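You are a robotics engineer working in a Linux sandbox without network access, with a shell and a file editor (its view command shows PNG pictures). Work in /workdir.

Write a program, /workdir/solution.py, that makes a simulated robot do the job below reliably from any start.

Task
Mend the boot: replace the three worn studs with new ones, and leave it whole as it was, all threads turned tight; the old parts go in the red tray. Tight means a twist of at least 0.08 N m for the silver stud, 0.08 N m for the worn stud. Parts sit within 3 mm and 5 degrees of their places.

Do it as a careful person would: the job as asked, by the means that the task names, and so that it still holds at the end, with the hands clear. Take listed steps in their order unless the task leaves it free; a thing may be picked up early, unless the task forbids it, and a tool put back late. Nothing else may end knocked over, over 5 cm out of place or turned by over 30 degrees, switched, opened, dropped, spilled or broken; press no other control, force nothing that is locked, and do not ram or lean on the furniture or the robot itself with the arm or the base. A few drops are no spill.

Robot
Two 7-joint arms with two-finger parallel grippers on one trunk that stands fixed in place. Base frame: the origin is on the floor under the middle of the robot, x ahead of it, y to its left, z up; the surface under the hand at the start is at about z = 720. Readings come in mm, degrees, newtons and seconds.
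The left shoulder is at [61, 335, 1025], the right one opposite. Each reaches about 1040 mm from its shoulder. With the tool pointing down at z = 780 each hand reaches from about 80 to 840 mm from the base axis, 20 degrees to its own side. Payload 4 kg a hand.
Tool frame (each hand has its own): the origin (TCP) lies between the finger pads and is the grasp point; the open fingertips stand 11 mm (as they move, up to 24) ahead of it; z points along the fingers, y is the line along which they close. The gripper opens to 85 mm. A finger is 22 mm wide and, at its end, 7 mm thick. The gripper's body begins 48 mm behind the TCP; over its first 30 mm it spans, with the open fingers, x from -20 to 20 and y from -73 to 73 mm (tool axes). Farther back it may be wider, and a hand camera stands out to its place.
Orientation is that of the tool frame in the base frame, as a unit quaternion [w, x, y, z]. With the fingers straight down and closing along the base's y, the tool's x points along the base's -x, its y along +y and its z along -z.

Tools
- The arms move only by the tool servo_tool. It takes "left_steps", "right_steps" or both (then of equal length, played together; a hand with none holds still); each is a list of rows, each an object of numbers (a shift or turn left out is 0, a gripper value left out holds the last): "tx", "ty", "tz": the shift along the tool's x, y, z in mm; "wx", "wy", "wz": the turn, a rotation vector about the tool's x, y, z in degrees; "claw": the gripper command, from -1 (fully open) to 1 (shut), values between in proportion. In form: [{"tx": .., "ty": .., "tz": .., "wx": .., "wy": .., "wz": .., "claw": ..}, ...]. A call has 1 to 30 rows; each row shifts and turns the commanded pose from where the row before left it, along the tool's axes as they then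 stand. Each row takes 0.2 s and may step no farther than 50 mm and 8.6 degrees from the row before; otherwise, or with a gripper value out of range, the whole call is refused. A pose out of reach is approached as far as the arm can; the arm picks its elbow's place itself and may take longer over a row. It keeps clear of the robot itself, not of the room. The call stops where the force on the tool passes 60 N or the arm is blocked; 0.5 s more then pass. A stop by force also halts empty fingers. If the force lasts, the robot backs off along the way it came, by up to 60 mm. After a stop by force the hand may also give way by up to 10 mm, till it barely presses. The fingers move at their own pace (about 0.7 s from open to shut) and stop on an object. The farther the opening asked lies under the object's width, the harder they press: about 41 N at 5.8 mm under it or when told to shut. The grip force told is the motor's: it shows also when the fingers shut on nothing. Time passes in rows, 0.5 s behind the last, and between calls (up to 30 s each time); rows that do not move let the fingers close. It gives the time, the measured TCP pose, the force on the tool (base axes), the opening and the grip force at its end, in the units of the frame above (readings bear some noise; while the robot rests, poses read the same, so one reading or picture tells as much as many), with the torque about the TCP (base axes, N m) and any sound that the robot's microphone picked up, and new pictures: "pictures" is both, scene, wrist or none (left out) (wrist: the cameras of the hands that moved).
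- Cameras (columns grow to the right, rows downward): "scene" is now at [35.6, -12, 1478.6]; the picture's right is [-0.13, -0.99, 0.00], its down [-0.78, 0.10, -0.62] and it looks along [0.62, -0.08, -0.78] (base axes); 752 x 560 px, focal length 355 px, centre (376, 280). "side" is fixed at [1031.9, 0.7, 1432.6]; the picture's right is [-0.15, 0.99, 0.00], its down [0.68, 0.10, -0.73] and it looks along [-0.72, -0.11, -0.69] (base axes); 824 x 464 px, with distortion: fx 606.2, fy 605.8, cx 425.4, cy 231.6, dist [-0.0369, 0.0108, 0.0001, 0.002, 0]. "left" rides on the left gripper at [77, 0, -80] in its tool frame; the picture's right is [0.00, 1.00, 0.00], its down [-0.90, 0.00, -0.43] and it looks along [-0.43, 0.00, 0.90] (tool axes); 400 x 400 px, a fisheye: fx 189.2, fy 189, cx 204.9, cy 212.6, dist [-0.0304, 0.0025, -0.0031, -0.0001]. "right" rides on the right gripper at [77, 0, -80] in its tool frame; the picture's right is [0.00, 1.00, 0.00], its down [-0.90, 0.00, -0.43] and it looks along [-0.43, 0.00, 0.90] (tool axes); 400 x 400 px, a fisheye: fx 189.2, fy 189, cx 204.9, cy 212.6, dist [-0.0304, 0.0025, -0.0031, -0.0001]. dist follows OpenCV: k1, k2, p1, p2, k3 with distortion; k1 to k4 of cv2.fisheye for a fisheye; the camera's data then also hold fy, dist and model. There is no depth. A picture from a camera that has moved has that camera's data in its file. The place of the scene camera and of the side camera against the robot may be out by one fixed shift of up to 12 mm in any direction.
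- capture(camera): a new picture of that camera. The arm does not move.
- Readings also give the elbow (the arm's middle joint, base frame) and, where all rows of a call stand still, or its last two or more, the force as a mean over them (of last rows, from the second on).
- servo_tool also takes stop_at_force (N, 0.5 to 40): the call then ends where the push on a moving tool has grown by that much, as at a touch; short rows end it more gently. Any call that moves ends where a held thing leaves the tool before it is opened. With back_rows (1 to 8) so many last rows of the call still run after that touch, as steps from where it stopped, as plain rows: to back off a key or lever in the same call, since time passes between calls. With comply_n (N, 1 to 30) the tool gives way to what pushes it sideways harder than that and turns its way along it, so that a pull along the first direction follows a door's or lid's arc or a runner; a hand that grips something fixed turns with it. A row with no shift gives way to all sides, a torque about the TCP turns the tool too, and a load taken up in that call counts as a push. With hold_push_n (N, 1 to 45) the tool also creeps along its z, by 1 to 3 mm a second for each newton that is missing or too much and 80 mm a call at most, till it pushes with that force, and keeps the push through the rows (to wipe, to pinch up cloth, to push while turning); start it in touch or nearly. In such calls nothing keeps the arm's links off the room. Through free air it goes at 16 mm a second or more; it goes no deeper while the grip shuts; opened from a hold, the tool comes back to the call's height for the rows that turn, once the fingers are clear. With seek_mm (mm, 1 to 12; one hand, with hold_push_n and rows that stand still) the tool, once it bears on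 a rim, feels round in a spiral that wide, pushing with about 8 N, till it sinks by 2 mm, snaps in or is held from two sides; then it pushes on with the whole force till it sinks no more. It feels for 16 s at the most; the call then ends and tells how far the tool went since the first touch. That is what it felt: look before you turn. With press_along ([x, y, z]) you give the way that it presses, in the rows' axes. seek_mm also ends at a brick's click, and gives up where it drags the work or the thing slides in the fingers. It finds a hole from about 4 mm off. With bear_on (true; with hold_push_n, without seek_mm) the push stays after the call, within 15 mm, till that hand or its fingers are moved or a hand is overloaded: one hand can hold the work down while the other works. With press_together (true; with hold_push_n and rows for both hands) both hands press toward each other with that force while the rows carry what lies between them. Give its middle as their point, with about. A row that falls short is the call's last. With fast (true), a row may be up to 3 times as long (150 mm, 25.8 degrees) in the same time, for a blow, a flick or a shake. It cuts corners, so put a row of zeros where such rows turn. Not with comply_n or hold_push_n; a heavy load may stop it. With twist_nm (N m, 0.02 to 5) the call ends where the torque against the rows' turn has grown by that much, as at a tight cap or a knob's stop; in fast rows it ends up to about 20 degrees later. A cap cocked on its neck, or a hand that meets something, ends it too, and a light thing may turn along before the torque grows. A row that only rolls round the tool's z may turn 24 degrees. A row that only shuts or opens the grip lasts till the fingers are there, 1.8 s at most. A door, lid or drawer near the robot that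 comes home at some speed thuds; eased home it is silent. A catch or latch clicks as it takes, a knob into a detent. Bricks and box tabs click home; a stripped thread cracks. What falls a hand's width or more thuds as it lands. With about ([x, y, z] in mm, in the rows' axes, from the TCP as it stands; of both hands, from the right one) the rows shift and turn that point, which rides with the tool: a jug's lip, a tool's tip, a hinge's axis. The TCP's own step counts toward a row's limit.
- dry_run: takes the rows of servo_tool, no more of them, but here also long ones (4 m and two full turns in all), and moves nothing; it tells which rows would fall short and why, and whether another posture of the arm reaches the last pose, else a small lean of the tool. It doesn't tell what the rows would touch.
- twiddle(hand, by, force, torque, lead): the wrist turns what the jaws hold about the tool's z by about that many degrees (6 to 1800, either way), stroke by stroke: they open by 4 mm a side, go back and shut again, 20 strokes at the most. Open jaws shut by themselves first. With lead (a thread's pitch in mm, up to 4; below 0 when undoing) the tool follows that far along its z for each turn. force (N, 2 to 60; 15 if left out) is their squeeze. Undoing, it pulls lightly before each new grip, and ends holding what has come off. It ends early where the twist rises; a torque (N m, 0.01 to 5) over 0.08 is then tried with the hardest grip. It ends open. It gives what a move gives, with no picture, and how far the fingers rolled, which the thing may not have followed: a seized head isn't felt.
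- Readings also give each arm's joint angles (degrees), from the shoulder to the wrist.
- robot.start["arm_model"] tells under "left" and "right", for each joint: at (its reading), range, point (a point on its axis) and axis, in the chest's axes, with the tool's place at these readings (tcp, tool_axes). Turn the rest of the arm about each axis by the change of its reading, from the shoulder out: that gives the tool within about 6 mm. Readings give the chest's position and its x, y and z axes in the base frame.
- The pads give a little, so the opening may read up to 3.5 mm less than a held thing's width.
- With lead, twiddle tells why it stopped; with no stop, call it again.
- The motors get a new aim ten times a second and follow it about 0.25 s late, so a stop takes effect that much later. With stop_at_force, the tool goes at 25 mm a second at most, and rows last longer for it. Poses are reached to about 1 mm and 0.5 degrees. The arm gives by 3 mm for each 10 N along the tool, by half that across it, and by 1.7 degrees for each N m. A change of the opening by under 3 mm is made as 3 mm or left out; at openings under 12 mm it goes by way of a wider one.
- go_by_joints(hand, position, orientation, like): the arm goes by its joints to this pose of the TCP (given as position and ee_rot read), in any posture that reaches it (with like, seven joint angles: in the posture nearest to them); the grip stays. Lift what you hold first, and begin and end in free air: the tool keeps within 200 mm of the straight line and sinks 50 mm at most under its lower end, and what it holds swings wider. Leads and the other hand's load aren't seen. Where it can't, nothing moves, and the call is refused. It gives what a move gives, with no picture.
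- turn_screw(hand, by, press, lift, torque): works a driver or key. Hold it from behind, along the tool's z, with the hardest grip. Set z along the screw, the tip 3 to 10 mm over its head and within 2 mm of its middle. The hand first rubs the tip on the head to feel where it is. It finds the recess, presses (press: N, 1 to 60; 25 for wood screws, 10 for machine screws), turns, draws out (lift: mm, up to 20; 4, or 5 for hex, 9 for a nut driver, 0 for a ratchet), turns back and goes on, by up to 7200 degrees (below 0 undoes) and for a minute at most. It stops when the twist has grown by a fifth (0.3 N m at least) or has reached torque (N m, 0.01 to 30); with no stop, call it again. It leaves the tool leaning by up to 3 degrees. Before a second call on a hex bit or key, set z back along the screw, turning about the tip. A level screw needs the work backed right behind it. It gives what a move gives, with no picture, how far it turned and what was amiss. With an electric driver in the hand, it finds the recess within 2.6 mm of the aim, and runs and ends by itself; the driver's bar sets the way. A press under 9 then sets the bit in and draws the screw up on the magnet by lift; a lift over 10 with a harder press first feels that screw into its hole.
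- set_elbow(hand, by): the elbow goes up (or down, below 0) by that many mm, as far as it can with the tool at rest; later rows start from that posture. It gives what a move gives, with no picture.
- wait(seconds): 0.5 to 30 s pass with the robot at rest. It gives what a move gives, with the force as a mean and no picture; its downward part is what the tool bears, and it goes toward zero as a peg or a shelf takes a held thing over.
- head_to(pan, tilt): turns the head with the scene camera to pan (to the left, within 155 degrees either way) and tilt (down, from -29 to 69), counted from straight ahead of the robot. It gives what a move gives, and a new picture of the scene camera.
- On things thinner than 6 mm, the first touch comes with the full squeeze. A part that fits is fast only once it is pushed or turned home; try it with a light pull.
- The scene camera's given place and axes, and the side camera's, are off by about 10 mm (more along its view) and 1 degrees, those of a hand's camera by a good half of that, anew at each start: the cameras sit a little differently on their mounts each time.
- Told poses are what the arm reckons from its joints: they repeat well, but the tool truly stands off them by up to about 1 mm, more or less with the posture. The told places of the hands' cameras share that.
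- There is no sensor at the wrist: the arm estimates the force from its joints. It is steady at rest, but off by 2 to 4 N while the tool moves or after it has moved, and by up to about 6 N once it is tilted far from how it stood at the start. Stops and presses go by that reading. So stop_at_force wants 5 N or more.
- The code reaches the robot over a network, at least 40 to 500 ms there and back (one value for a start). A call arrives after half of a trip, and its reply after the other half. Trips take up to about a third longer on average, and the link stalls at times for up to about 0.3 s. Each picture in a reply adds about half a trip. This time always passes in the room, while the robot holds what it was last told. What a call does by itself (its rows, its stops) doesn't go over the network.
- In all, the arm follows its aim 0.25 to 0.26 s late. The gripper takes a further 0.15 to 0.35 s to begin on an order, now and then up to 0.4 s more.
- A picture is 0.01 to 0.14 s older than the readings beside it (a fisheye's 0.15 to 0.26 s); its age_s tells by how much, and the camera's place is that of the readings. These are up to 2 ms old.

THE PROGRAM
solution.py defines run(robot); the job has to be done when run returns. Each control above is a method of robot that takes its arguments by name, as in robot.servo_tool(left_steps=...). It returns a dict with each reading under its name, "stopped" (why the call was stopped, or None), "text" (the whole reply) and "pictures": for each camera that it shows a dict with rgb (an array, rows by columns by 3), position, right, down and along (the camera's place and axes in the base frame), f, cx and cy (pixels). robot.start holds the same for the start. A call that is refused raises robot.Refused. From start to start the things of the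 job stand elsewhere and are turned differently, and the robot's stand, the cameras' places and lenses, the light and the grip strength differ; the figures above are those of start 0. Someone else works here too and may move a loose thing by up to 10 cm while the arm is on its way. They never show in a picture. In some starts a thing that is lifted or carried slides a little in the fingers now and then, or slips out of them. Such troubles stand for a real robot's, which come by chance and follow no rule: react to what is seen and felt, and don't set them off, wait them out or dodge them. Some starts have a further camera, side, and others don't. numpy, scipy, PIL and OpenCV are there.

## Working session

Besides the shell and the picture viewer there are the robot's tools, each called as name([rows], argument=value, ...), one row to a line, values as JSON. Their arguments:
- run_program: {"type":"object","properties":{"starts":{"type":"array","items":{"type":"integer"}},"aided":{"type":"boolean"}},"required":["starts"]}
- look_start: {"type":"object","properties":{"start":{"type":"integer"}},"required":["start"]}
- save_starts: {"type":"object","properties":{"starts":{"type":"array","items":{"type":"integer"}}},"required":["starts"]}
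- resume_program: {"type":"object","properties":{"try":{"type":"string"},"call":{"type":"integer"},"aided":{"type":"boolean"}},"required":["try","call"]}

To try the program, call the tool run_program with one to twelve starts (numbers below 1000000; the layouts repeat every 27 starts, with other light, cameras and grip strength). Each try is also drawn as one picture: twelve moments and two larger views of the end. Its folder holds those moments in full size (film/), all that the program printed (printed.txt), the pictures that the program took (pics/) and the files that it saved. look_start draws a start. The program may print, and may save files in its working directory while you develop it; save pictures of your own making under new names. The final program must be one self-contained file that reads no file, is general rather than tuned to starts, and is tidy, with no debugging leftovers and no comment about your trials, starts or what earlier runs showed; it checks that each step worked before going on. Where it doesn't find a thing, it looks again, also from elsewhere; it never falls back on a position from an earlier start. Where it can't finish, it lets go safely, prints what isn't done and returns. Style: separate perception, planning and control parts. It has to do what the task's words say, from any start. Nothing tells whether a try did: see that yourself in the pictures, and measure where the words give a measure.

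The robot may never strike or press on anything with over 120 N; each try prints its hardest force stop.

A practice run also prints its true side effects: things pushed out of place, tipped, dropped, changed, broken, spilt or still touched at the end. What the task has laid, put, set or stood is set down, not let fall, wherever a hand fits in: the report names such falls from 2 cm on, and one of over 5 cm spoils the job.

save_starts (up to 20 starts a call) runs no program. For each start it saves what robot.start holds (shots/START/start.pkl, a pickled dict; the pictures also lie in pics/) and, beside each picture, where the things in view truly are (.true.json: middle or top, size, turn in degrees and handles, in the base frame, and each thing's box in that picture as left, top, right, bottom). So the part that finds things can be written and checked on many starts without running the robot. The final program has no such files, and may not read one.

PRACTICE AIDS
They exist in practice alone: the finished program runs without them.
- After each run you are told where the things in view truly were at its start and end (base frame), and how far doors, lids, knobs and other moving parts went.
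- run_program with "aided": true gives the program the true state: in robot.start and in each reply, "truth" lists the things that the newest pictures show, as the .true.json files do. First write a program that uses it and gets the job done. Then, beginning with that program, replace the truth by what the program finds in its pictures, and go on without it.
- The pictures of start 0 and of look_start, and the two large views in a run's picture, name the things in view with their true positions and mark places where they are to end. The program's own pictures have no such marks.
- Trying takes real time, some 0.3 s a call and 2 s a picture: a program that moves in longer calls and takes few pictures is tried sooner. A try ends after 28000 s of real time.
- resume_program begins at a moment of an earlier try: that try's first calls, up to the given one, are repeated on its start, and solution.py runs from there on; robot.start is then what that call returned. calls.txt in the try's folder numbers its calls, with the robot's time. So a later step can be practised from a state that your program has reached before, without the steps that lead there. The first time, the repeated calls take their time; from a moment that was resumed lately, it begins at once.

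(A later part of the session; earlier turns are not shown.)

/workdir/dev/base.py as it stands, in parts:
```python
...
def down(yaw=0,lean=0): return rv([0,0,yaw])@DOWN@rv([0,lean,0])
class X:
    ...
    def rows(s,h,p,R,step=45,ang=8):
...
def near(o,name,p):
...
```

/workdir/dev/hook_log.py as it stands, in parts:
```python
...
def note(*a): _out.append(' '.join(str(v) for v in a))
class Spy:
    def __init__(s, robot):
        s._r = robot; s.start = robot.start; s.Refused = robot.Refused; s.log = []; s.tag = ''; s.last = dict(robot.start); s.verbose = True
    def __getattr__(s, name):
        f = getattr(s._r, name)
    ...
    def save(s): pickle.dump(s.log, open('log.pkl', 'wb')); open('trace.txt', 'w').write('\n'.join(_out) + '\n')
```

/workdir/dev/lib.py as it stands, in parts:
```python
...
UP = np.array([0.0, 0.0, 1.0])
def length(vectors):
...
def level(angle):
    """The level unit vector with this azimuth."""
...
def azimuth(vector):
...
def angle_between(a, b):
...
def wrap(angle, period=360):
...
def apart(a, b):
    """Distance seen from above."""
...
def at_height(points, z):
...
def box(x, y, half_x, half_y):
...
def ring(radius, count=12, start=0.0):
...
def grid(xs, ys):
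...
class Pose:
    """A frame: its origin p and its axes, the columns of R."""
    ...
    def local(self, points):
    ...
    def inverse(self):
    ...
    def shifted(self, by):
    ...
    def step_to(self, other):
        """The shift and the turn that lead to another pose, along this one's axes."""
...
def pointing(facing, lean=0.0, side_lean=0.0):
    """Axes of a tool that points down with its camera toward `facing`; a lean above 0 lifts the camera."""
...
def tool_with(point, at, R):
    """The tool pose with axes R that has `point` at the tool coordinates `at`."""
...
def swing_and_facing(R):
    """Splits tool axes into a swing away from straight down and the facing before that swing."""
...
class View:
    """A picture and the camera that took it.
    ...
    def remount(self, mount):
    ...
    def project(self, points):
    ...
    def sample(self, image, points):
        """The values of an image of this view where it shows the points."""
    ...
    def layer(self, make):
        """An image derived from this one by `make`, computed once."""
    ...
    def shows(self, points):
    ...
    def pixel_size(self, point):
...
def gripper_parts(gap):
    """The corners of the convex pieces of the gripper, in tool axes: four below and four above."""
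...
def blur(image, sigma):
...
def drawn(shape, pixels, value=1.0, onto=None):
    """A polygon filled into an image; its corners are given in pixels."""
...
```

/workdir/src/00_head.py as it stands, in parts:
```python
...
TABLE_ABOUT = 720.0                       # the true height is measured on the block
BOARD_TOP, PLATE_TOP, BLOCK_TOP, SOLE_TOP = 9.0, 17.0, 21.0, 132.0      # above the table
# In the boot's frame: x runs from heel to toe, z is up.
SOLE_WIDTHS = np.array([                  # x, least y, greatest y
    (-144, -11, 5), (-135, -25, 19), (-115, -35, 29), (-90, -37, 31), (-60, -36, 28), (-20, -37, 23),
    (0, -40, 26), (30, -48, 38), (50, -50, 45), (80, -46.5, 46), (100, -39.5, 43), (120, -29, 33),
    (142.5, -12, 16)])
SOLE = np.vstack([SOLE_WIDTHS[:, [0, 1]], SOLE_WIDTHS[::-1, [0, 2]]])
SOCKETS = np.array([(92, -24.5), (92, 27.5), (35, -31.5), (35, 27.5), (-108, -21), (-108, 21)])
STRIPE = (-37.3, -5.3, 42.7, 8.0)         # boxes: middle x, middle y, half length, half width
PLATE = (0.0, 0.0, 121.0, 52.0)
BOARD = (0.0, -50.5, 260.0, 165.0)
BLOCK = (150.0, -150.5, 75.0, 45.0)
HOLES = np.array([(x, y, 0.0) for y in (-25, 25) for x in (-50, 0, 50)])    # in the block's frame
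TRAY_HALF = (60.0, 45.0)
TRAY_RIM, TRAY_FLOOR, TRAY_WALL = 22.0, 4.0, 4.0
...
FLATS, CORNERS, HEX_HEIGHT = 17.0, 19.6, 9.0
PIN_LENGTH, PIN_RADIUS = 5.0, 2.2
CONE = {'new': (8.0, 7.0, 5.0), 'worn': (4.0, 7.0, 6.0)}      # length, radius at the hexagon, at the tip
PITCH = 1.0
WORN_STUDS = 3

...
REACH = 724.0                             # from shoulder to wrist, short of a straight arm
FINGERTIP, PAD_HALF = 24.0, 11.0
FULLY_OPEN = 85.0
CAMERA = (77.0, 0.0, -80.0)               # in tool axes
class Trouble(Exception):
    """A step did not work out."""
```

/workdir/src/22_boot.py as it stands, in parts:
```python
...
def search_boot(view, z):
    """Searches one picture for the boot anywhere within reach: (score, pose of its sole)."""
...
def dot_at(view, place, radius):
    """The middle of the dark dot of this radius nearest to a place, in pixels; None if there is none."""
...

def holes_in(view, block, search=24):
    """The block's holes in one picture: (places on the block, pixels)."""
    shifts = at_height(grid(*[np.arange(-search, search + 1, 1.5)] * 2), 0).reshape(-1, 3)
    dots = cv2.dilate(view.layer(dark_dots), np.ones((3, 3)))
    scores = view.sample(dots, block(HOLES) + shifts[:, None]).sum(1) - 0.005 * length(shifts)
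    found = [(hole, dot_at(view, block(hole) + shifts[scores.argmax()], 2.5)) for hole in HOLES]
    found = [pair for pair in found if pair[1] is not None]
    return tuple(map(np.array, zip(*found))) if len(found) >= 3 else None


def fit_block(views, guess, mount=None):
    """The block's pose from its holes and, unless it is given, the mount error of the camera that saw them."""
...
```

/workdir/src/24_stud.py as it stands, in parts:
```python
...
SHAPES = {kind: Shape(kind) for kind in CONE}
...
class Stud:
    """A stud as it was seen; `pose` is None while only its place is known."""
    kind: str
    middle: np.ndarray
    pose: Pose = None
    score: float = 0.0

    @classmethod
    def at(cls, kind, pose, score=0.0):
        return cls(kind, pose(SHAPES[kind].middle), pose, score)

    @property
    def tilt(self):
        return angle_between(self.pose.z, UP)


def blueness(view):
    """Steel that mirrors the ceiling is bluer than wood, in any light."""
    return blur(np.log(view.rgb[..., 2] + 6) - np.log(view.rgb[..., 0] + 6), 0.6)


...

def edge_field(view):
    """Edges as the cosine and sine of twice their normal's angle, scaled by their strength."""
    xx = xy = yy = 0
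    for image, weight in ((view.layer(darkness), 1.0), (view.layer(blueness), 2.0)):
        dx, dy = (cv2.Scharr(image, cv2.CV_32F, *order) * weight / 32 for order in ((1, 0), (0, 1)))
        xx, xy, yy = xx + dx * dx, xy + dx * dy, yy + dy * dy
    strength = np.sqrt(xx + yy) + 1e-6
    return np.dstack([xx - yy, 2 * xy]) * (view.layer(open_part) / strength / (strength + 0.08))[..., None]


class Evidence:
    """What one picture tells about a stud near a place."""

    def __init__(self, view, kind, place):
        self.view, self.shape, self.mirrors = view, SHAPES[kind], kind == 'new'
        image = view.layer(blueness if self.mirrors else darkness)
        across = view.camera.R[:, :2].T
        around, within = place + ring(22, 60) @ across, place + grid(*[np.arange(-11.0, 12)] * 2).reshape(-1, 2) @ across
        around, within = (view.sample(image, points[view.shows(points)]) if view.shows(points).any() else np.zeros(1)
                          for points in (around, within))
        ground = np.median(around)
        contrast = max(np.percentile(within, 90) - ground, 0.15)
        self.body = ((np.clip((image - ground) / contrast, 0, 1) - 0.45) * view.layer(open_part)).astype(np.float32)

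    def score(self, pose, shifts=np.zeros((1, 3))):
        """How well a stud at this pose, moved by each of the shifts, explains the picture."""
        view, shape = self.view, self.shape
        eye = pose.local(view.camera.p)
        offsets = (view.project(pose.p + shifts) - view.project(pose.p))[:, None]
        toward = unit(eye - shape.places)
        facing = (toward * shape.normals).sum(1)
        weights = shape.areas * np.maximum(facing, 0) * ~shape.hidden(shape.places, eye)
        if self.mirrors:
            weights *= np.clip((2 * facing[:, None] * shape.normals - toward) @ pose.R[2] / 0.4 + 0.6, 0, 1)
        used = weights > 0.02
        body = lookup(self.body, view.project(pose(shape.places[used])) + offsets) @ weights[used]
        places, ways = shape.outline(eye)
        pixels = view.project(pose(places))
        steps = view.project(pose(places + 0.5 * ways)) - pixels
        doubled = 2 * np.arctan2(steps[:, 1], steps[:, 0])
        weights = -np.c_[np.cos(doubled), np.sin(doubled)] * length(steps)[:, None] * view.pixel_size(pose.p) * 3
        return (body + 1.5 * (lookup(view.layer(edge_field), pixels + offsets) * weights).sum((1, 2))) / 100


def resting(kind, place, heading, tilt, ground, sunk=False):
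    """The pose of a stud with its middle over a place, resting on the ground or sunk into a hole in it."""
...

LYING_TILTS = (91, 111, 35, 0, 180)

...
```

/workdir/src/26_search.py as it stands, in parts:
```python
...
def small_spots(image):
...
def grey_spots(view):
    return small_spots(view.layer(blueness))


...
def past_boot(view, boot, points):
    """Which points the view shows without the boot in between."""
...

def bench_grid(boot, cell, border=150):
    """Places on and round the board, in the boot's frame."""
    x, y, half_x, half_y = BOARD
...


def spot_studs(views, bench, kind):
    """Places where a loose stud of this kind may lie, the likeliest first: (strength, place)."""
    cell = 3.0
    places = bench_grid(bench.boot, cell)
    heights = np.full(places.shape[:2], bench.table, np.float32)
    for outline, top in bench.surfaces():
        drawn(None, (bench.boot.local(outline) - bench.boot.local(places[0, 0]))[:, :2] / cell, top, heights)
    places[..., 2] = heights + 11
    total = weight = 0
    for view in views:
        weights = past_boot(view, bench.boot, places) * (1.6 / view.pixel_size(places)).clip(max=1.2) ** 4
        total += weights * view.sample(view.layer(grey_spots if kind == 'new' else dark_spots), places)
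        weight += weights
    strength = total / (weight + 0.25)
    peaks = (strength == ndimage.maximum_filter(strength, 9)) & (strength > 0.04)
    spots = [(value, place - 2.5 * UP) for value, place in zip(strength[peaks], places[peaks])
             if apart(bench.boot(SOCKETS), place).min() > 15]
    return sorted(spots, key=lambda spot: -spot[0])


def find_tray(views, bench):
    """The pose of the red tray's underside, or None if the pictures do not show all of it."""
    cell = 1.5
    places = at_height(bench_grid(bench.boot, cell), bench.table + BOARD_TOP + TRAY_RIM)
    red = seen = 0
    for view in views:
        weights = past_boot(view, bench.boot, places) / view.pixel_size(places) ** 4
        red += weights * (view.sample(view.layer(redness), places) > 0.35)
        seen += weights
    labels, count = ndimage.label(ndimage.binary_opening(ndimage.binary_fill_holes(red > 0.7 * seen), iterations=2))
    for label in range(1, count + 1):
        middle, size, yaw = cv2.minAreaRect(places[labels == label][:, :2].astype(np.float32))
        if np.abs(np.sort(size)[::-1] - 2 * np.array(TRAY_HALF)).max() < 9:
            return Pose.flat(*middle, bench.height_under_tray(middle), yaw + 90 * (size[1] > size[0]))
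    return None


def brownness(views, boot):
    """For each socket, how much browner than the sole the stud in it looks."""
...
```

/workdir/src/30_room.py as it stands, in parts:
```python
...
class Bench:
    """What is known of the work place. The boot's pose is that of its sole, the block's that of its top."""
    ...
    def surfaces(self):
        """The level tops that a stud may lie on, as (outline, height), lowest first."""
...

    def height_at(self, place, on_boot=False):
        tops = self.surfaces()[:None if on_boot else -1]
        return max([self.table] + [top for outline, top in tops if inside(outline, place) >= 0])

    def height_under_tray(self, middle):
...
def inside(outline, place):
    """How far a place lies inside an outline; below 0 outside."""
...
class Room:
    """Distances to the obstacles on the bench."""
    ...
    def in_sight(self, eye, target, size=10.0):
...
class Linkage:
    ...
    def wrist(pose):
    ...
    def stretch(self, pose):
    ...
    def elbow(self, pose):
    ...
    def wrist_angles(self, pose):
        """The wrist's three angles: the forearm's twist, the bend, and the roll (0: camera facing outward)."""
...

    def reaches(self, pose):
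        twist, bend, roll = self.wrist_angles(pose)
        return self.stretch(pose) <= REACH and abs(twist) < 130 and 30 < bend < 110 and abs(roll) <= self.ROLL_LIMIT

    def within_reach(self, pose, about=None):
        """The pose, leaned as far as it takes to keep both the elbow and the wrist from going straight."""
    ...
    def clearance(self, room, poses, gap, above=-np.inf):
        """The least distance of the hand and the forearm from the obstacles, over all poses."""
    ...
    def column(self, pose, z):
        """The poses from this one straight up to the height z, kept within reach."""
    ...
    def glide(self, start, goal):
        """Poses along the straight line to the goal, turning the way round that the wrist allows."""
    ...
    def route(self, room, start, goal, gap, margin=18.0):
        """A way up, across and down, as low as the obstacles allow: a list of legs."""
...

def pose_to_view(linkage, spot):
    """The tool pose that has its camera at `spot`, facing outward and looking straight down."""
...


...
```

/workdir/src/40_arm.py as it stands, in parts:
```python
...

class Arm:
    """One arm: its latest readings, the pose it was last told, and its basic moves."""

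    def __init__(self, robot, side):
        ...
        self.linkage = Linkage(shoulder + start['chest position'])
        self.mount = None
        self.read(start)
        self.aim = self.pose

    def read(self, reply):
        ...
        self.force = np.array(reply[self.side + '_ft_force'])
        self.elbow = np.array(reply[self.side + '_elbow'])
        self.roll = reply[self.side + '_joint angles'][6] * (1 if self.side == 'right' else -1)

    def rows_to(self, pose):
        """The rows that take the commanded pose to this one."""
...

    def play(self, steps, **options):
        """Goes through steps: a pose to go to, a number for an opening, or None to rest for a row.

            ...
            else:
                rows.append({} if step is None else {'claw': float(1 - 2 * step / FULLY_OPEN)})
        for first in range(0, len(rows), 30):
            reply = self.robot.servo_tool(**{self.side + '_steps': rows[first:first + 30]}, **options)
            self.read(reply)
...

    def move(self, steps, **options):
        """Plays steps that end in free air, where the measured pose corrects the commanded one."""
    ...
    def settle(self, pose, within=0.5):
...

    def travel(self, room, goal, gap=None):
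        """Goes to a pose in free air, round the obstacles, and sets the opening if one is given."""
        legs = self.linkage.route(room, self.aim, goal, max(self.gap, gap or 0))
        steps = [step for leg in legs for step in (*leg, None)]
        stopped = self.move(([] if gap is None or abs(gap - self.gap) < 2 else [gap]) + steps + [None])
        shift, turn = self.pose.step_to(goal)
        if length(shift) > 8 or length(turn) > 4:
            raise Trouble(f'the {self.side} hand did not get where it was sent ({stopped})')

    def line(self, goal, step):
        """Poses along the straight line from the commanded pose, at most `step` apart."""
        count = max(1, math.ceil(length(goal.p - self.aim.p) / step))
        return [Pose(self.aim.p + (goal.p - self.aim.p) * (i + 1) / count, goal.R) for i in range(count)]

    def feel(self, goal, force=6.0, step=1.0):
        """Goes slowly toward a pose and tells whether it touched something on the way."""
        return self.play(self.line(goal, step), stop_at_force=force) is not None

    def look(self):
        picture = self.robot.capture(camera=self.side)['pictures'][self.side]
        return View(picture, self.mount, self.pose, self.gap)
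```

```bash
cd /workdir && python - <<'E'
import numpy as np
s=open('src/00_head.py').read()
a=s.index('SOLE_WIDTHS = '); b=s.index('SOLE = np')
s=s[:a]+'''SOLE_WIDTHS = np.array([                  # x, least y, greatest y
    (-144, -9, 7), (-135, -23, 21), (-115, -33, 31), (-90, -35, 33), (-60, -34.5, 29.5), (-20, -36, 24),
    (0, -39, 27), (30, -47, 39), (50, -49.5, 45.5), (80, -46, 46), (100, -39.5, 43), (120, -29, 33),
    (143, -12, 16)])
'''+s[b:]
s=s.replace("STRIPE = (-37.3, -5.3, 42.7, 8.0)","STRIPE = (-37.0, -4.0, 42.7, 8.0)").replace("PITCH = 1.0\n","THREAD_TURN = 1660.0                      # from the thread's mouth to the seat\n")
s=s.replace("'worn': (4.0, 7.0, 6.0)","'worn': (4.0, 7.3, 6.3)")
open('src/00_head.py','w').write(s)

s=open('src/24_stud.py').read()
s=s.replace('''def edge_field(view):''','''def not_black(view):
    bright = blur(view.rgb.mean(2), 0.6)
    return np.clip((bright / np.percentile(bright[view.layer(open_part) > 0], 75) - 0.16) / 0.08, 0, 1)


def edge_field(view):''')
a=s.index('class Evidence'); b=s.index('    def score')
s=s[:a]+'''class Evidence:
    """What one picture tells about a stud near a place.

    On wood a new stud shows by the faces that mirror the ceiling; a worn one, or any on the sole, is dark.
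    """

    def __init__(self, view, kind, place, on_sole):
        self.view, self.shape, self.mirrors = view, SHAPES[kind], kind == 'new' and not on_sole
        image = view.layer(blueness if self.mirrors else darkness)

        def values(offsets):
            points = place + offsets.reshape(-1, 2) @ view.camera.R[:, :2].T
            return np.append(view.sample(image, points)[view.shows(points)], view.sample(image, place))

        ground = np.median(values(ring(22, 60)))
        contrast = max(np.percentile(values(grid(*[np.arange(-11, 12)] * 2)), 90 if self.mirrors else 70) - ground, 0.15)
        body = np.clip((image - ground) / contrast, 0, 1) * (view.layer(not_black) if self.mirrors else 1)
        self.body = ((body - 0.45) * view.layer(open_part)).astype(np.float32)

'''+s[b:]
a=s.index('LYING_TILTS')
s=s[:a]+'''class StudFit:
    """Fits the pose of a stud near a place to pictures. With `sunk` it stands in a hole."""
    RESTING_TILTS = (91, 111, 35, 0, 180)

    def __init__(self, views, kind, place, bench, sunk=False):
        self.kind, self.place, self.sunk = kind, place, sunk
        self.ground = bench.height_at(place)
        self.evidence = [Evidence(view, kind, place, self.ground >= bench.boot.p[2]) for view in views]

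    def search(self, reach=7.5):
        """The stud that best explains the pictures, of all the ways it may rest."""
        shifts = at_height(grid(*[np.arange(-reach, reach + 0.1, 1.5)] * 2), 0).reshape(-1, 3)
        guesses = []
        for tilt in (0,) if self.sunk else self.RESTING_TILTS:
            for heading in range(0, 60 if tilt % 180 == 0 else 360, 15):
                pose = resting(self.kind, self.place, heading, tilt, self.ground, self.sunk)
                scores = sum(evidence.score(pose, shifts) for evidence in self.evidence)
                guesses.append((scores.max(), *(self.place + shifts[scores.argmax()])[:2], heading, tilt))
        return max((self.polish(*guess[1:]) for guess in sorted(guesses)[-3:]), key=lambda stud: stud.score)

    def follow(self, stud):
        """The stud as it lies now, given that it has kept its tilt and has hardly moved."""
        return self.polish(*stud.middle[:2], stud.heading, stud.tilt, keep_tilt=True)

    def polish(self, x, y, heading, tilt, keep_tilt=False):
        def pose_of(values):
            dx, dy, turn, tip, lift = np.r_[values, 0, 0][:5]
            return resting(self.kind, np.array([x + dx, y + dy]), heading + 6 * turn, tilt + 6 * tip,
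                           self.ground + lift, self.sunk)

        def cost(values):
            pose = pose_of(values)
            return 0.02 * (values[3:] ** 2).sum() - np.mean([evidence.score(pose)[0] for evidence in self.evidence])

        count = 3 if keep_tilt or tilt % 180 == 0 else 5
        simplex = np.vstack([np.zeros(count), np.eye(count)]) - 0.15
        best = minimize(cost, simplex[0], method='Nelder-Mead', options=dict(initial_simplex=simplex, xatol=0.08, fatol=0.002))
        return Stud.at(self.kind, pose_of(best.x), -best.fun)
'''
s=s.replace('''        return angle_between(self.pose.z, UP)
''','''        return angle_between(self.pose.z, UP)

    @property
    def heading(self):
        """The azimuth of its tip as it lies, or of a flat as it stands."""
        return azimuth(self.pose.R[:, 1]) - 90
''')
open('src/24_stud.py','w').write(s)

s=open('src/26_search.py').read()
s=s.replace("return small_spots(view.layer(blueness))","return small_spots(view.layer(blueness)) * cv2.erode(view.layer(not_black), np.ones((3, 3)))")
s=s.replace("border=150","border=130")
a=s.index('def spot_studs'); b=s.index('def find_tray')
s=s[:a]+'''def spot_studs(views, bench, kind):
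    """Places where a loose stud of this kind may lie, the likeliest first: (strength, place)."""
    cell = 3.0
    places = bench_grid(bench.boot, cell)
    heights = np.full(places.shape[:2], bench.table, np.float32)
    for outline, top in bench.surfaces():
        drawn(None, (bench.boot.local(outline) - bench.boot.local(places[0, 0]))[:, :2] / cell, top, heights)
    places[..., 2] = heights + 11
    dark = (heights > bench.boot.p[2] - 1) | (kind == 'worn')
    total = weight = 0
    for view in views:
        weights = past_boot(view, bench.boot, places) * (1.6 / view.pixel_size(places)).clip(max=1.2) ** 4
        total += weights * np.where(dark, 0.4 * view.sample(view.layer(dark_spots), places),
                                    view.sample(view.layer(grey_spots), places))
        weight += weights
    strength = total / (weight + 0.25)
    peaks = (strength == ndimage.maximum_filter(strength, 9)) & (strength > 0.05)
    spots = [(value * bench.likelihood(place), place - 2.5 * UP) for value, place in zip(strength[peaks], places[peaks])]
    return sorted(spots, key=lambda spot: -spot[0])


def find_studs(views, bench, kind, count=8):
    """The loose studs of this kind that the pictures may show, the likeliest first."""
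    found = []
    for strength, place in spot_studs(views, bench, kind)[:count]:
        clear = [view for view in views if past_boot(view, bench.boot, place + at_height(ring(10, 6), 0)).all()]
        if clear and strength > 0.02:
            stud = StudFit(sorted(clear, key=lambda view: view.pixel_size(place))[:3], kind, place, bench).search(4.5)
            found.append((strength * min(stud.score, 1.2), stud))
    return [stud for _, stud in sorted(found, key=lambda pair: -pair[0]) if stud.score > 0.5]


'''+s[b:]
s=s.replace('''def brownness''','''def tray_contents(view, tray):
    """The places of the things that lie in the tray, or None if the tray is not where it was."""
    cell = 1.0
    places = tray(at_height(grid(*[np.arange(-half + 8, half - 7, cell) for half in TRAY_HALF]), TRAY_FLOOR + 8))
    shown, red = view.shows(places), view.sample(view.layer(redness), places)
    if shown.mean() < 0.25 or (red[shown] > 0.25).mean() < 0.6:
        return None
    things = ndimage.binary_opening(shown & (red < 0.5 * np.median(red[shown])), iterations=3)
    labels, count = ndimage.label(things)
    found = []
    for label in range(1, count + 1):
        blob = places[labels == label]
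        blob = blob[np.argsort(blob @ np.linalg.svd(blob - blob.mean(0), full_matrices=False)[2][0])]
        found += [part.mean(0) for part in np.array_split(blob, max(1, round(len(blob) * cell ** 2 / 330)))]
    return found


def brownness''')
open('src/26_search.py','w').write(s)

s=open('src/22_boot.py').read()
s=s.replace('''def holes_in(view''','''def ray_hit(view, pixel, near):
    """The place at the height of `near`, and close to it, that shows at a pixel."""
    fit = least_squares(lambda xy: view.project(at_height(xy, near[2])) - pixel, near[:2])
    return at_height(fit.x, near[2])


def empty_socket(views, place):
    """The middle of the empty socket near a place, or None if the pictures show none."""
    dots = [(view, dot_at(view, place, 3.0)) for view in views]
    hits = [ray_hit(view, pixel, place) for view, pixel in dots if pixel is not None]
    return np.mean(hits, axis=0) if hits and np.ptp(hits, axis=0).max() < 3 else None


def holes_in(view''')
open('src/22_boot.py','w').write(s)

s=open('src/30_room.py').read()
s=s.replace('''    def height_at(self, place, on_boot=False):
        tops = self.surfaces()[:None if on_boot else -1]
        return max([self.table] + [top for outline, top in tops if inside(outline, place) >= 0])
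''','''    def height_at(self, place):
        return max([self.table] + [top for outline, top in self.surfaces() if inside(outline, place) >= 0])

    def in_tray(self, place):
        return self.tray is not None and inside(self.tray(box(0, 0, *TRAY_HALF)), place) > -3

    def likelihood(self, place):
        """How likely a spot in a picture is a loose stud, going by its place alone."""
        if apart(self.boot(SOCKETS), place).min() < 15:
            return 0.0
        if self.in_tray(place) or inside(self.boot(box(*PLATE)), place) > -3:
            return 0.3
        return 1 / (1 + (min(inside(self.boot(box(*BOARD)), place), 0) / 80) ** 2)
''')
a=s.index('def pose_to_view')
s=s[:a].rstrip()+'\n'
s=s.replace('''    def reaches(self, pose):''','''    def joints(self, pose):
        """The joint angles of a right arm at this pose."""
        upper, fore = self.elbow(pose) - self.shoulder, self.wrist(pose) - self.elbow(pose)
        twist, bend, roll = self.wrist_angles(pose)
        return np.array([self.outward(self.wrist(pose)), max(90 - math.degrees(math.atan2(upper[2], length(upper[:2]))), 5),
                         0, angle_between(upper, fore), 0 * twist, bend, roll])

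    def reaches(self, pose):''')
open('src/30_room.py','w').write(s)
E
cat > src/34_plans.py <<'E'
# ======================================================================================================
# Planning: views, grasps and turns
# ======================================================================================================

def pose_to_view(linkage, spot):
    """The tool pose that has its camera at `spot`, facing outward and looking down."""
    return linkage.within_reach(tool_with(spot, CAMERA, pointing(linkage.outward(spot), 25)), spot)


def survey_poses(linkage, bench):
    """Poses from which the hand's camera sees both sides of the boot and all of the board."""
    targets = bench.boot([(-170, 125), (30, 125), (230, 100), (240, -150), (30, -150), (-170, -150)])
    return [pose_to_view(linkage, at_height(target - 35 * level(linkage.outward(target)), bench.table + 310))
            for target in targets]


def poses_round(linkage, room, target, gap, rolls, nearest=60, aheads=(25, 60, 0)):
    """Tool poses that show the target from near by, one for each roll of the wrist that leaves room."""
    chosen = []
    for roll in rolls:
        for depth, extra, ahead in itertools.product(range(nearest, 260, 25), (0, -20, 20, -40, 40), aheads):
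            R = pointing(linkage.outward(target) + roll + extra)
            pose = linkage.within_reach(tool_with(target, (ahead, 0, depth), R), target)
            if (linkage.reaches(pose) and room.in_sight(pose(CAMERA), target)
                    and linkage.clearance(room, linkage.column(pose, room.top + 50), gap) > 15):
                chosen.append(pose)
                break
    return chosen


def cheapest(linkage, room, options, ground, enough=8.0):
    """Of options (cost, pose, opening, ...) the one that is cheap, in reach and has room from above."""
    best, least = None, np.inf
    for option in sorted(options, key=lambda option: option[0]):
        cost, pose, opening = option[:3]
        if cost >= least:
            break
        if not linkage.reaches(pose):
            continue
        for poses in ([pose], linkage.column(pose, room.top + 50)):
            spare = min(linkage.clearance(room, poses, opening, ground + 1), enough)
            total = cost + 4 * (1 - spare / enough) ** 2 if spare >= 1 else np.inf
            if total >= least:
                break
        else:
            best, least = option, total
    return best


def lowest_tip(pose, gap):
    return pose(np.vstack(gripper_parts(gap)[:2]))[:, 2].min()


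def level_lean(axis):
    """The tool's lean at which an axis that is fixed in it lies level."""
    return wrap(azimuth((axis[0], axis[2])), 180)


def plan_pick(linkage, room, stud, ground):
    """A grasp from above for a loose stud: (pose, opening)."""
    hexagon = stud.pose((0, 0, HEX_HEIGHT / 2))
    if 15 < stud.tilt < 165:
        ways = [(0, stud.heading + turn, hexagon, CORNERS) for turn in (0, 180)]
        ways += [(3, stud.heading + turn, stud.middle, SHAPES[stud.kind].top + PIN_LENGTH) for turn in (-90, 90)]
    else:
        ways = [(0, stud.heading + turn, hexagon, FLATS) for turn in range(30, 360, 60)]
    options = []
    for (cost, facing, target, width), lean, side_lean, offset, spare in itertools.product(
            ways, range(-30, 31, 10), (0, -7, 7), (0, -3, 3, -5, 5), (14, 9, 5)):
        pose = tool_with(target, (offset, 0, FINGERTIP), pointing(facing, lean, side_lean))
        sink = min((lowest_tip(pose, width + spare) - ground - 1.5) / -pose.z[2], 10)
        if sink >= 3:
            cost += abs(lean) / 15 + abs(side_lean) / 5 + abs(offset) / 5 + (14 - spare) / 8
            cost += abs(wrap(facing - linkage.outward(target))) / 400
            if stud.kind == 'new' and width <= CORNERS:
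                cost += max(abs(level_lean(stud.pose.z @ pose.R)) - 30, 0) / 8
            options.append((cost, pose.shifted(sink * pose.z), width + spare))
    best = cheapest(linkage, room, options, ground)
    if best is None:
        raise Trouble('there is no room to grip the stud')
    return best[1:]


RAISE_LEAN, RAISE_OPENING = 62.0, 32.0


def raising_grasp(stud_pose, ground):
    """The leaning grasp on a stud that lies flat: the fingertips take the hexagon and leave the pin free."""
    facing = azimuth(stud_pose.z) + 180
    reach = 2 * PAD_HALF * math.cos(math.radians(RAISE_LEAN)) - 1.4
    low_corner = at_height(stud_pose.p - reach * level(facing), ground + 0.8)
    return tool_with(low_corner, (-PAD_HALF, 0, FINGERTIP), pointing(facing, RAISE_LEAN))


def raising_cost(linkage, room, stud_pose, ground):
    """How awkward the leaning grasp is for the arm; infinite where it cannot be made."""
    pose = raising_grasp(stud_pose, ground)
    twist, bend, _ = linkage.wrist_angles(pose)
    if not linkage.reaches(pose):
        return np.inf
    spare = linkage.clearance(room, [pose, pose.shifted(30 * UP)], RAISE_OPENING, ground + 1)
    if spare < 10:
        return np.inf
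    return (max(linkage.stretch(pose) - 660, 0) / 40 + max(abs(twist) - 95, 0) / 20 + max(abs(bend - 75) - 20, 0) / 15
            + max(60 - spare, 0) / 25)


def plan_laying(linkage, raiser, room, bench, held, kind):
    """The pose that lays a held stud on the block, turned so that the arm `raiser` can raise it."""
    axis, ground = held.z, bench.block.p[2]
    lean = np.clip(level_lean(axis), -30, 45) if abs(axis[1]) < 0.7 else 0
    options = []
    for spot, heading in itertools.product((-25, 25), range(0, 360, 10)):
        place = bench.block((spot, 0))
        awkward = [raising_cost(raiser, room, resting(kind, place, heading + slack, 90, ground), ground) for slack in (-12, 12)]
        R = pointing(heading - azimuth(pointing(0, lean) @ axis), lean)
        pose = tool_with(place, held(SHAPES[kind].middle), R)
        lowest = min(lowest_tip(pose, CORNERS), (pose * held)(SHAPES[kind].edges[0])[:, 2].min())
        cost = min(max(awkward), 20) + (spot > 0) + abs(linkage.roll(pose)) / 400
        options.append((cost, pose.shifted((ground - lowest) * UP), RAISE_OPENING))
    best = cheapest(linkage, room, options, ground, 20)
    if best is None:
        raise Trouble('there is no room on the block')
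    return best[1]


def plan_standing(linkage, room, bench, held, facing):
    """The pose that has a held stud upright with its pin's end at the mouth of a hole: (pose, hole)."""
    lean = azimuth((-held.z[2], held.z[0]))
    options = []
    for hole, turn in itertools.product(bench.block(HOLES), (0, -30, 30, -60, 60)):
        pose = tool_with(hole, held((0, 0, -PIN_LENGTH)), pointing(facing + turn, lean))
        cost = abs(turn) / 60 + apart(hole, bench.block((-25, 0))) / 40 + apart(hole, linkage.shoulder) / 100
        options.append((cost, pose, RAISE_OPENING, hole))
    best = cheapest(linkage, room, options, bench.block.p[2], 20)
    if best is None:
        raise Trouble("there is no room at the block's holes")
    return best[1], best[3]


def plan_drop(linkage, room, tray, held, taken):
    """The pose that sets a held worn stud on the tray's floor, away from the places already taken."""
    floor, shape = tray.p[2] + TRAY_FLOOR, SHAPES['worn']
    options = []
    for x, y, turn, lean in itertools.product((-30, 0, 30), (-12, 0, 12), range(0, 360, 30), (0, 15, 30)):
        place = tray((x, y))
        pose = tool_with(place, held(shape.middle), pointing(tray.yaw + turn, lean))
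        lowest = min(lowest_tip(pose, 26), (pose * held)(shape.edges[0])[:, 2].min())
        crowding = sum(max(45 - apart(place, other), 0) / 10 for other in taken)
        cost = crowding + lean / 10 + abs(y) / 24 + 0.5 * (x == 0) + abs(linkage.roll(pose)) / 400
        options.append((cost, pose.shifted((floor - lowest) * UP), 26))
    best = cheapest(linkage, room, options, floor)
    if best is None:
        raise Trouble('there is no room for the hand in the tray')
    return best[1]


@dataclass
class Turning:
    """How a hand turns an upright stud: its lean, and the least and greatest facing it can take."""
    lean: float
    low: float
    high: float
    OPENING = 25.0

    def grip(self, foot, facing, height=2.0):
        """The grasp on the stud whose axis goes through `foot`, with the fingertips `height` above that."""
        offset = -4.0 if self.lean else 0.0
        rise = height + (offset + PAD_HALF) * math.sin(math.radians(self.lean))
        return tool_with(foot + rise * UP, (offset, 0, FINGERTIP), pointing(facing, self.lean))

    def arc(self, foot, start, end, height=2.0):
        count = max(1, math.ceil(abs(end - start) / (8 if self.lean else 12) - 1e-6))
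        return [self.grip(foot, facing, height) for facing in np.linspace(start, end, count + 1)[1:]]

    def first(self, flats, way):
        """The facing at which a stroke starts, lined up with flats that are gripped at the facing `flats`."""
        return self.low + (flats - self.low + 1e-6) % 60 if way > 0 else self.high - (self.high - flats + 1e-6) % 60


def plan_turning(linkage, room, foot):
    """The most upright way to turn the stud at `foot` in long enough strokes."""
    outward = linkage.outward(foot)
    for lean, needed in ((0, 120), (12, 90), (20, 60), (28, 60), (28, 30)):
        turning = Turning(lean, outward, outward)

        def free(turn):
            poses = [turning.grip(foot, outward + side * turn, 10) for side in (-1, 1)]
            return all(map(linkage.reaches, poses)) and linkage.clearance(room, poses, turning.OPENING, foot[2] + 20) > 5

        half = 30 * len(list(itertools.takewhile(free, range(30, 151, 30))))
        if half >= needed:
            return Turning(lean, outward - half, outward + half)
    raise Trouble('the socket is out of reach')
E
python - <<'E'
s=open('/workdir/src/40_arm.py').read()
s=s.replace("""        self.mount = None
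""","""        self.mount, self.parked = None, False
""")
s=s.replace("""        self.elbow = np.array(reply[self.side + '_elbow'])
        self.roll = reply[self.side + '_joint angles'][6] * (1 if self.side == 'right' else -1)
""","""        self.joints = reply[self.side + '_joint angles'] * self.mirror
""")
s=s.replace("""        start = robot.start
""","""        self.mirror = np.array([1, 1, 1, 1, 1, 1, 1] if side == 'right' else [-1, 1, -1, 1, -1, 1, -1])
        start = robot.start
""")
s=s.replace("""    def rows_to(""","""    @property
    def holding(self):
        return self.closed and self.gap > 12

    def rows_to(""")
s=s.replace("self.mount, self.parked = None, False","self.mount, self.parked, self.closed = None, False, False")
s=s.replace("""            else:
                rows.append({} if step is None else {'claw': float(1 - 2 * step / FULLY_OPEN)})
""","""            elif step is None:
                rows.append({})
            else:
                rows.append({'claw': float(1 - 2 * step / FULLY_OPEN)})
                self.closed = step == SHUT
        self.parked = False
""")
s=s.replace("class Arm:","SHUT = 0\n\n\nclass Arm:")
a=s.index('    def travel('); b=s.index('    def line(')
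s=s[:a]+'''    def travel(self, room, goal, gap=None):
        """Goes to a pose in free air, round the obstacles; with `gap`, the fingers first take that opening."""
        legs = self.linkage.route(room, self.aim, goal, max(self.gap, gap or 0))
        steps = [step for leg in legs for step in (*leg, None)]
        if gap is not None and abs(gap - self.gap) > 2:
            steps.insert(len(legs[0]) if len(legs) > 1 else 0, gap)
        carrying = self.holding and gap is None
        stopped = self.move(steps + [None])
        if carrying and not self.holding:
            raise Trouble('the stud slipped out of the fingers')
        shift, turn = self.pose.step_to(goal)
        if length(shift) > 8 or length(turn) > 4:
            raise Trouble(f'the {self.side} hand did not get where it was sent ({stopped})')

    def swing_to(self, goal):
        """Goes by the joints to a pose well above everything, and takes the elbow-up posture there."""
        x, y, z, w = map(float, Rotation.from_matrix(goal.R).as_quat())
        like = self.linkage.joints(goal) * self.mirror
        try:
            self.read(self.robot.go_by_joints(hand=self.side, position=goal.p.tolist(), orientation=[w, x, y, z], like=like.tolist()))
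        except self.robot.Refused:
            self.move(self.linkage.glide(self.aim, goal) + [None])
        self.aim = self.pose

    def rise(self, z):
        self.move(self.linkage.column(self.aim, z)[1:] + [None])

'''+s[b:]
open('/workdir/src/40_arm.py','w').write(s)
s=open('/workdir/src/30_room.py').read()
s=s.replace("""        twist, bend, roll = self.wrist_angles(pose)
        return np.array([self.outward(self.wrist(pose)), max(90 - math.degrees(math.atan2(upper[2], length(upper[:2]))), 5),
                         0, angle_between(upper, fore), 0 * twist, bend, roll])
""","""        _, bend, roll = self.wrist_angles(pose)
        return np.array([self.outward(pose.p), angle_between(upper, UP), 0, angle_between(upper, fore), 0, bend, roll])
""").replace('"""The joint angles of a right arm at this pose."""','"""About the joint angles of a right arm with the tool pointing down at this pose."""')
open('/workdir/src/30_room.py','w').write(s)
E
cat > src/44_skills.py <<'E'
# ======================================================================================================
# Control: what the fingers do
# ======================================================================================================

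def descend(arm, pose):
    """Lowers the open hand to a pose that should be free."""
    arm.play(arm.line(pose.shifted(4 * UP), 4), stop_at_force=14)
    if arm.pose.p[2] > pose.p[2] + 7:
        raise Trouble('the fingers met something on the way down')
    arm.move([pose.shifted(3 * UP), None])
    arm.settle(pose.shifted(3 * UP))
    arm.move([pose, None])


def take(arm, least=14.0, most=24.0):
    arm.play([SHUT])
    if not least < arm.gap < most:
        raise Trouble(f'the fingers shut to {arm.gap:.0f} mm, which is not a stud')


def touch_down(arm, pose, early=7.0, late=6.0):
    """Lowers the hand till it touches, which should be at about this pose; returns how much higher it was."""
    start = pose.shifted(early * UP)
    if arm.aim.p[2] > start.p[2] + 3 and arm.play(arm.line(start, 4), stop_at_force=12):
        raise Trouble('the hand touched something too early')
    if not arm.feel(pose.shifted(-late * UP)):
        raise Trouble('the hand found nothing to touch')
    return arm.pose.p[2] - pose.p[2]


def let_go(arm, opening):
    arm.move([opening, *arm.linkage.column(arm.aim, arm.aim.p[2] + 35)[1:], None])


def check_held(arm):
    if not arm.holding:
        raise Trouble('the stud slipped out of the fingers')


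def stand_in_hole(arm, pose):
    """Feels the pin of a held stud into the hole at whose mouth it is at `pose`, and lets the stud go."""
    ahead = level(swing_and_facing(pose.R)[1])
    aside = np.cross(UP, ahead)

    def probe(offset):
        goal = pose.shifted(offset[0] * ahead + offset[1] * aside)
        arm.move([arm.aim.shifted(max(goal.p[2] + 4 - arm.aim.p[2], 0) * UP), goal.shifted(4 * UP), None])
        arm.settle(goal.shifted(4 * UP))
        check_held(arm)
        return touch_down(arm, goal, early=4, late=9)

    flat = probe((7, 0))
    for offset in ((0, 0), *ring(1.6, 6)[[0, 3, 1, 4, 2, 5]], *ring(3.0, 10)[[0, 5, 1, 6, 9, 4]]):
        if probe(offset) < flat - 1.5:
            let_go(arm, RAISE_OPENING)
            return
    raise Trouble('the pin did not find the hole')


def regrip(arm, turning, foot, facing, start):
    """Opens at one facing and swings back to another."""
    arm.move([arm.pose, turning.OPENING, turning.grip(foot, facing), *turning.arc(foot, facing, start), None])


def unscrew(arm, turning, foot, facing):
    """Undoes the stud that the open fingers stand round, and ends holding it just above its socket."""
    pull = 5.0
    turned = 0
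    while turned < 2 * THREAD_TURN:
        level_z = turning.grip(foot, facing).p[2]
        arm.play([SHUT, turning.grip(foot, facing, 2 + pull), *turning.arc(foot, facing, turning.high, 2 + pull), None])
        check_held(arm)
        turned += turning.high - facing
        if arm.pose.p[2] - level_z > 0.6 * pull and not arm.feel(arm.aim.shifted(10 * UP), force=9, step=2):
            check_held(arm)
            return
        facing = turning.first(turning.high, 1)
        regrip(arm, turning, foot, turning.high, facing)
    raise Trouble('the worn stud does not come off')


def start_thread(arm, turning, foot, grip_height):
    """Sets the held stud on the socket and turns it till it holds against a pull. Returns the last facing."""
    ahead = level(turning.high)
    for shift in (0, 0, 2.5, -2.5, 5, -5):
        place = foot + shift * ahead
        contact = turning.grip(place, turning.high, grip_height + PIN_LENGTH)
        arm.settle(contact.shifted(4 * UP))
        check_held(arm)
        height = grip_height + PIN_LENGTH + touch_down(arm, contact, early=4)
        arm.play([turning.grip(place, turning.high, height - 3), *turning.arc(place, turning.high, turning.low, height - 4)])
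        pressed = arm.pose.p[2]
        arm.play([turning.grip(place, turning.low, height + 5), None, None])
        check_held(arm)
        if arm.pose.p[2] - pressed < 2.7:
            return turning.low
        arm.move([turning.grip(place, turning.low, height + 8), *turning.arc(place, turning.low, turning.high, height + 8)])
    raise Trouble('the thread does not catch')


def seated(arm, turning, foot, facing):
    """Turns on in small steps. A tight stud stays behind and wedges the shut fingers apart.

    Returns whether it did so, and the facing reached.
    """
    start = min(turning.high, (turning.low + turning.high) / 2 + 45)
    start -= (start - facing) % 60 if turning.high - turning.low > 120 else 0
    regrip(arm, turning, foot, facing, start)
    take(arm)
    gaps = [arm.gap]
    for facing in np.arange(start - 5, max(start - 90, turning.low - 15), -5):
        arm.play([turning.grip(foot, facing), None])
        gaps.append(arm.gap)
        if arm.gap > min(gaps) + 0.9:
            return True, facing
        if len(gaps) > 6 and np.ptp(gaps[-6:]) < 0.3:
            break
    return False, facing


def tighten(arm, turning, foot, facing):
    """Turns the started stud in, stroke by stroke, till it is tight. Returns how far it turned."""
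    turned = 0
    while turned < 2 * THREAD_TURN:
        start = turning.first(facing, -1)
        regrip(arm, turning, foot, facing, start)
        take(arm)
        flats, facing = min(arm.gap, FLATS + 0.3), start
        for end in (turning.low + 16, turning.low):
            stopped = arm.play(turning.arc(foot, facing, end) + [None], twist_nm=0.3)
            check_held(arm)
            facing = end if not stopped else end + (swing_and_facing(arm.pose.R)[1] - end + 5) % 360 - 5
            if stopped or arm.gap > flats + 0.6:
                turned += start - facing
                tight, facing = seated(arm, turning, foot, facing)
                if tight:
                    arm.move([turning.OPENING])
                    return turned
                break
        else:
            turned += start - facing
    raise Trouble('the new stud does not get tight')
E
cat > src/50_job.py <<'E'
# ======================================================================================================
# The job
# ======================================================================================================

SURE = 0.8          # the least score of a stud's fit to near pictures


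class Job:
    def __init__(self, robot):
        self.robot = robot
        self.arms = [Arm(robot, 'right'), Arm(robot, 'left')]
        self.arm = self.bench = None
        self.sockets = {}           # index: 'worn', 'empty', 'started' or 'done'
        self.in_hand = None         # (kind, pose in tool axes) of the stud last gripped
        self.standing = None        # where a new stud stands in the block
        self.candidates = []        # loose new studs that the last survey showed
        self.rejected = []          # places that were no stud from near by
        self.strays = 0             # worn studs that are neither in the boot nor in the tray

    # ---- the arms

    def park(self, arm):
        if not arm.parked:
            arm.rise((self.bench.table if self.bench else TABLE_ABOUT) + 260)
            place = at_height(arm.linkage.shoulder + (390, math.copysign(185, arm.linkage.shoulder[1]), 0), 1020)
            arm.swing_to(Pose(place, pointing(arm.linkage.outward(place))))
            arm.parked = True

    def strain(self, arm, places):
        return max(arm.linkage.stretch(Pose(place + FINGERTIP * UP, pointing(0))) for place in places)

    def best_arm(self, *places):
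        """The arm in use if it reaches the places upright, else the one that comes nearest to that."""
        if self.arm and self.strain(self.arm, places) < REACH - 5:
            return self.arm
        return min(self.arms, key=lambda arm: self.strain(arm, places) - 15 * (arm is self.arm))

    def use(self, arm):
        """Makes this the working arm, with the other out of its way and its camera measured."""
        for other in self.arms:
            if other is not arm:
                self.park(other)
        self.arm = arm
        if arm.mount is None and self.bench.tray:
            self.measure_camera([self.look_from(self.overview())])

    def go(self, pose, gap=None, without=None):
        self.arm.travel(Room(self.bench, without), pose, gap)

    # ---- looking

    def look_from(self, pose, gap=None):
        self.go(pose, gap)
        return self.arm.look()

    def look_round(self, target, rolls, **how):
        """Near pictures of a place from several sides, starting with the side the wrist is turned to."""
        arm = self.arm
        rolls = sorted(rolls, reverse=arm.joints[6] > 0)
        gap = None if arm.holding else 36
        poses = poses_round(arm.linkage, Room(self.bench, target), target, gap or arm.gap, rolls, **how)
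        if not poses:
            raise Trouble('there is no way to look at a place from near by')
        return [self.look_from(pose, gap) for pose in poses]

    def overview(self):
        linkage, boot = self.arm.linkage, self.bench.boot
        return pose_to_view(linkage, at_height(boot.p - 60 * level(linkage.outward(boot.p)), self.bench.table + 360))

    def first_looks(self):
        """Pictures that may show the boot: from the head, turned this way and that, then from the hands."""
        yield View(self.robot.start['pictures']['scene'])
        for pan in (0, -35, 35):
            yield View(self.robot.head_to(pan=pan, tilt=50)['pictures']['scene'])
        for arm in self.arms:
            for x, y in ((550, 450), (550, 150)):
                arm.move(arm.linkage.glide(arm.aim, pose_to_view(arm.linkage, np.array([x, y * -arm.mirror[0], 1150.0]))))
                yield arm.look()
            self.park(arm)

    def place_bench(self, boot, block=None):
        block = block or boot * Pose.flat(*BLOCK[:2], BLOCK_TOP - SOLE_TOP, 0)
        tray, loose = (self.bench.tray, self.bench.loose) if self.bench else (None, [])
        self.bench = Bench(boot.p[2] - SOLE_TOP, boot, block, tray, loose)

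    def find_bench(self):
        for arm in self.arms:
            self.park(arm)
        for view in self.first_looks():
            score, boot = search_boot(view, TABLE_ABOUT + SOLE_TOP)
            if score > 0.5:
                self.place_bench(boot)
                self.use(self.best_arm(self.bench.block.p))
                view = self.look_from(self.overview())
                score, boot = search_boot(view, boot.p[2])
                if score > 0.55:
                    self.place_bench(boot)
                    return view
                self.park(self.arm)
        raise Trouble('the boot is not to be seen')

    def measure_camera(self, far_views, feel_height=False):
        """Finds the error of the working hand's camera from the block's holes, and the block with it."""
        arm, bench = self.arm, self.bench
        views = far_views + self.look_round(bench.block.p, (-120, -40, 40, 120), nearest=85)
        bench.block, mount = fit_block(views, bench.block)
        if feel_height:
            for view in views:
                view.remount(mount)
            rise = self.block_height(views) - bench.block.p[2]
            self.place_bench(bench.boot.shifted(rise * UP), bench.block.shifted(rise * UP))
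            self.bench.block, mount = fit_block(views, self.bench.block)
        arm.mount = mount
        for view in views:
            view.remount(mount)
        return views

    def block_height(self, views):
        """Touches a bare part of the block's top with the fingertips."""
        arm, bench = self.arm, self.bench
        things = [place for strength, place in spot_studs(views, bench, 'new') if strength > 0.15]
        spot = max(bench.block([(0, 0), (-30, 0), (30, 0)]), key=lambda at: min([40] + [apart(at, thing) for thing in things]))
        options = [(abs(turn - arm.joints[6]) / 400, Pose(spot + FINGERTIP * UP, pointing(arm.linkage.outward(spot) + turn)), 14)
                   for turn in range(-120, 121, 30)]
        options = [(cost, arm.linkage.within_reach(pose, spot), gap) for cost, pose, gap in options]
        pose = cheapest(arm.linkage, Room(bench), options, spot[2], 30)[1]
        self.go(pose.shifted(30 * UP), 14)
        touch_down(arm, pose, early=14, late=20)
        height = lowest_tip(arm.pose, arm.gap) - 0.2
        arm.rise(arm.pose.p[2] + 35)
        return height

    def survey(self, over=None):
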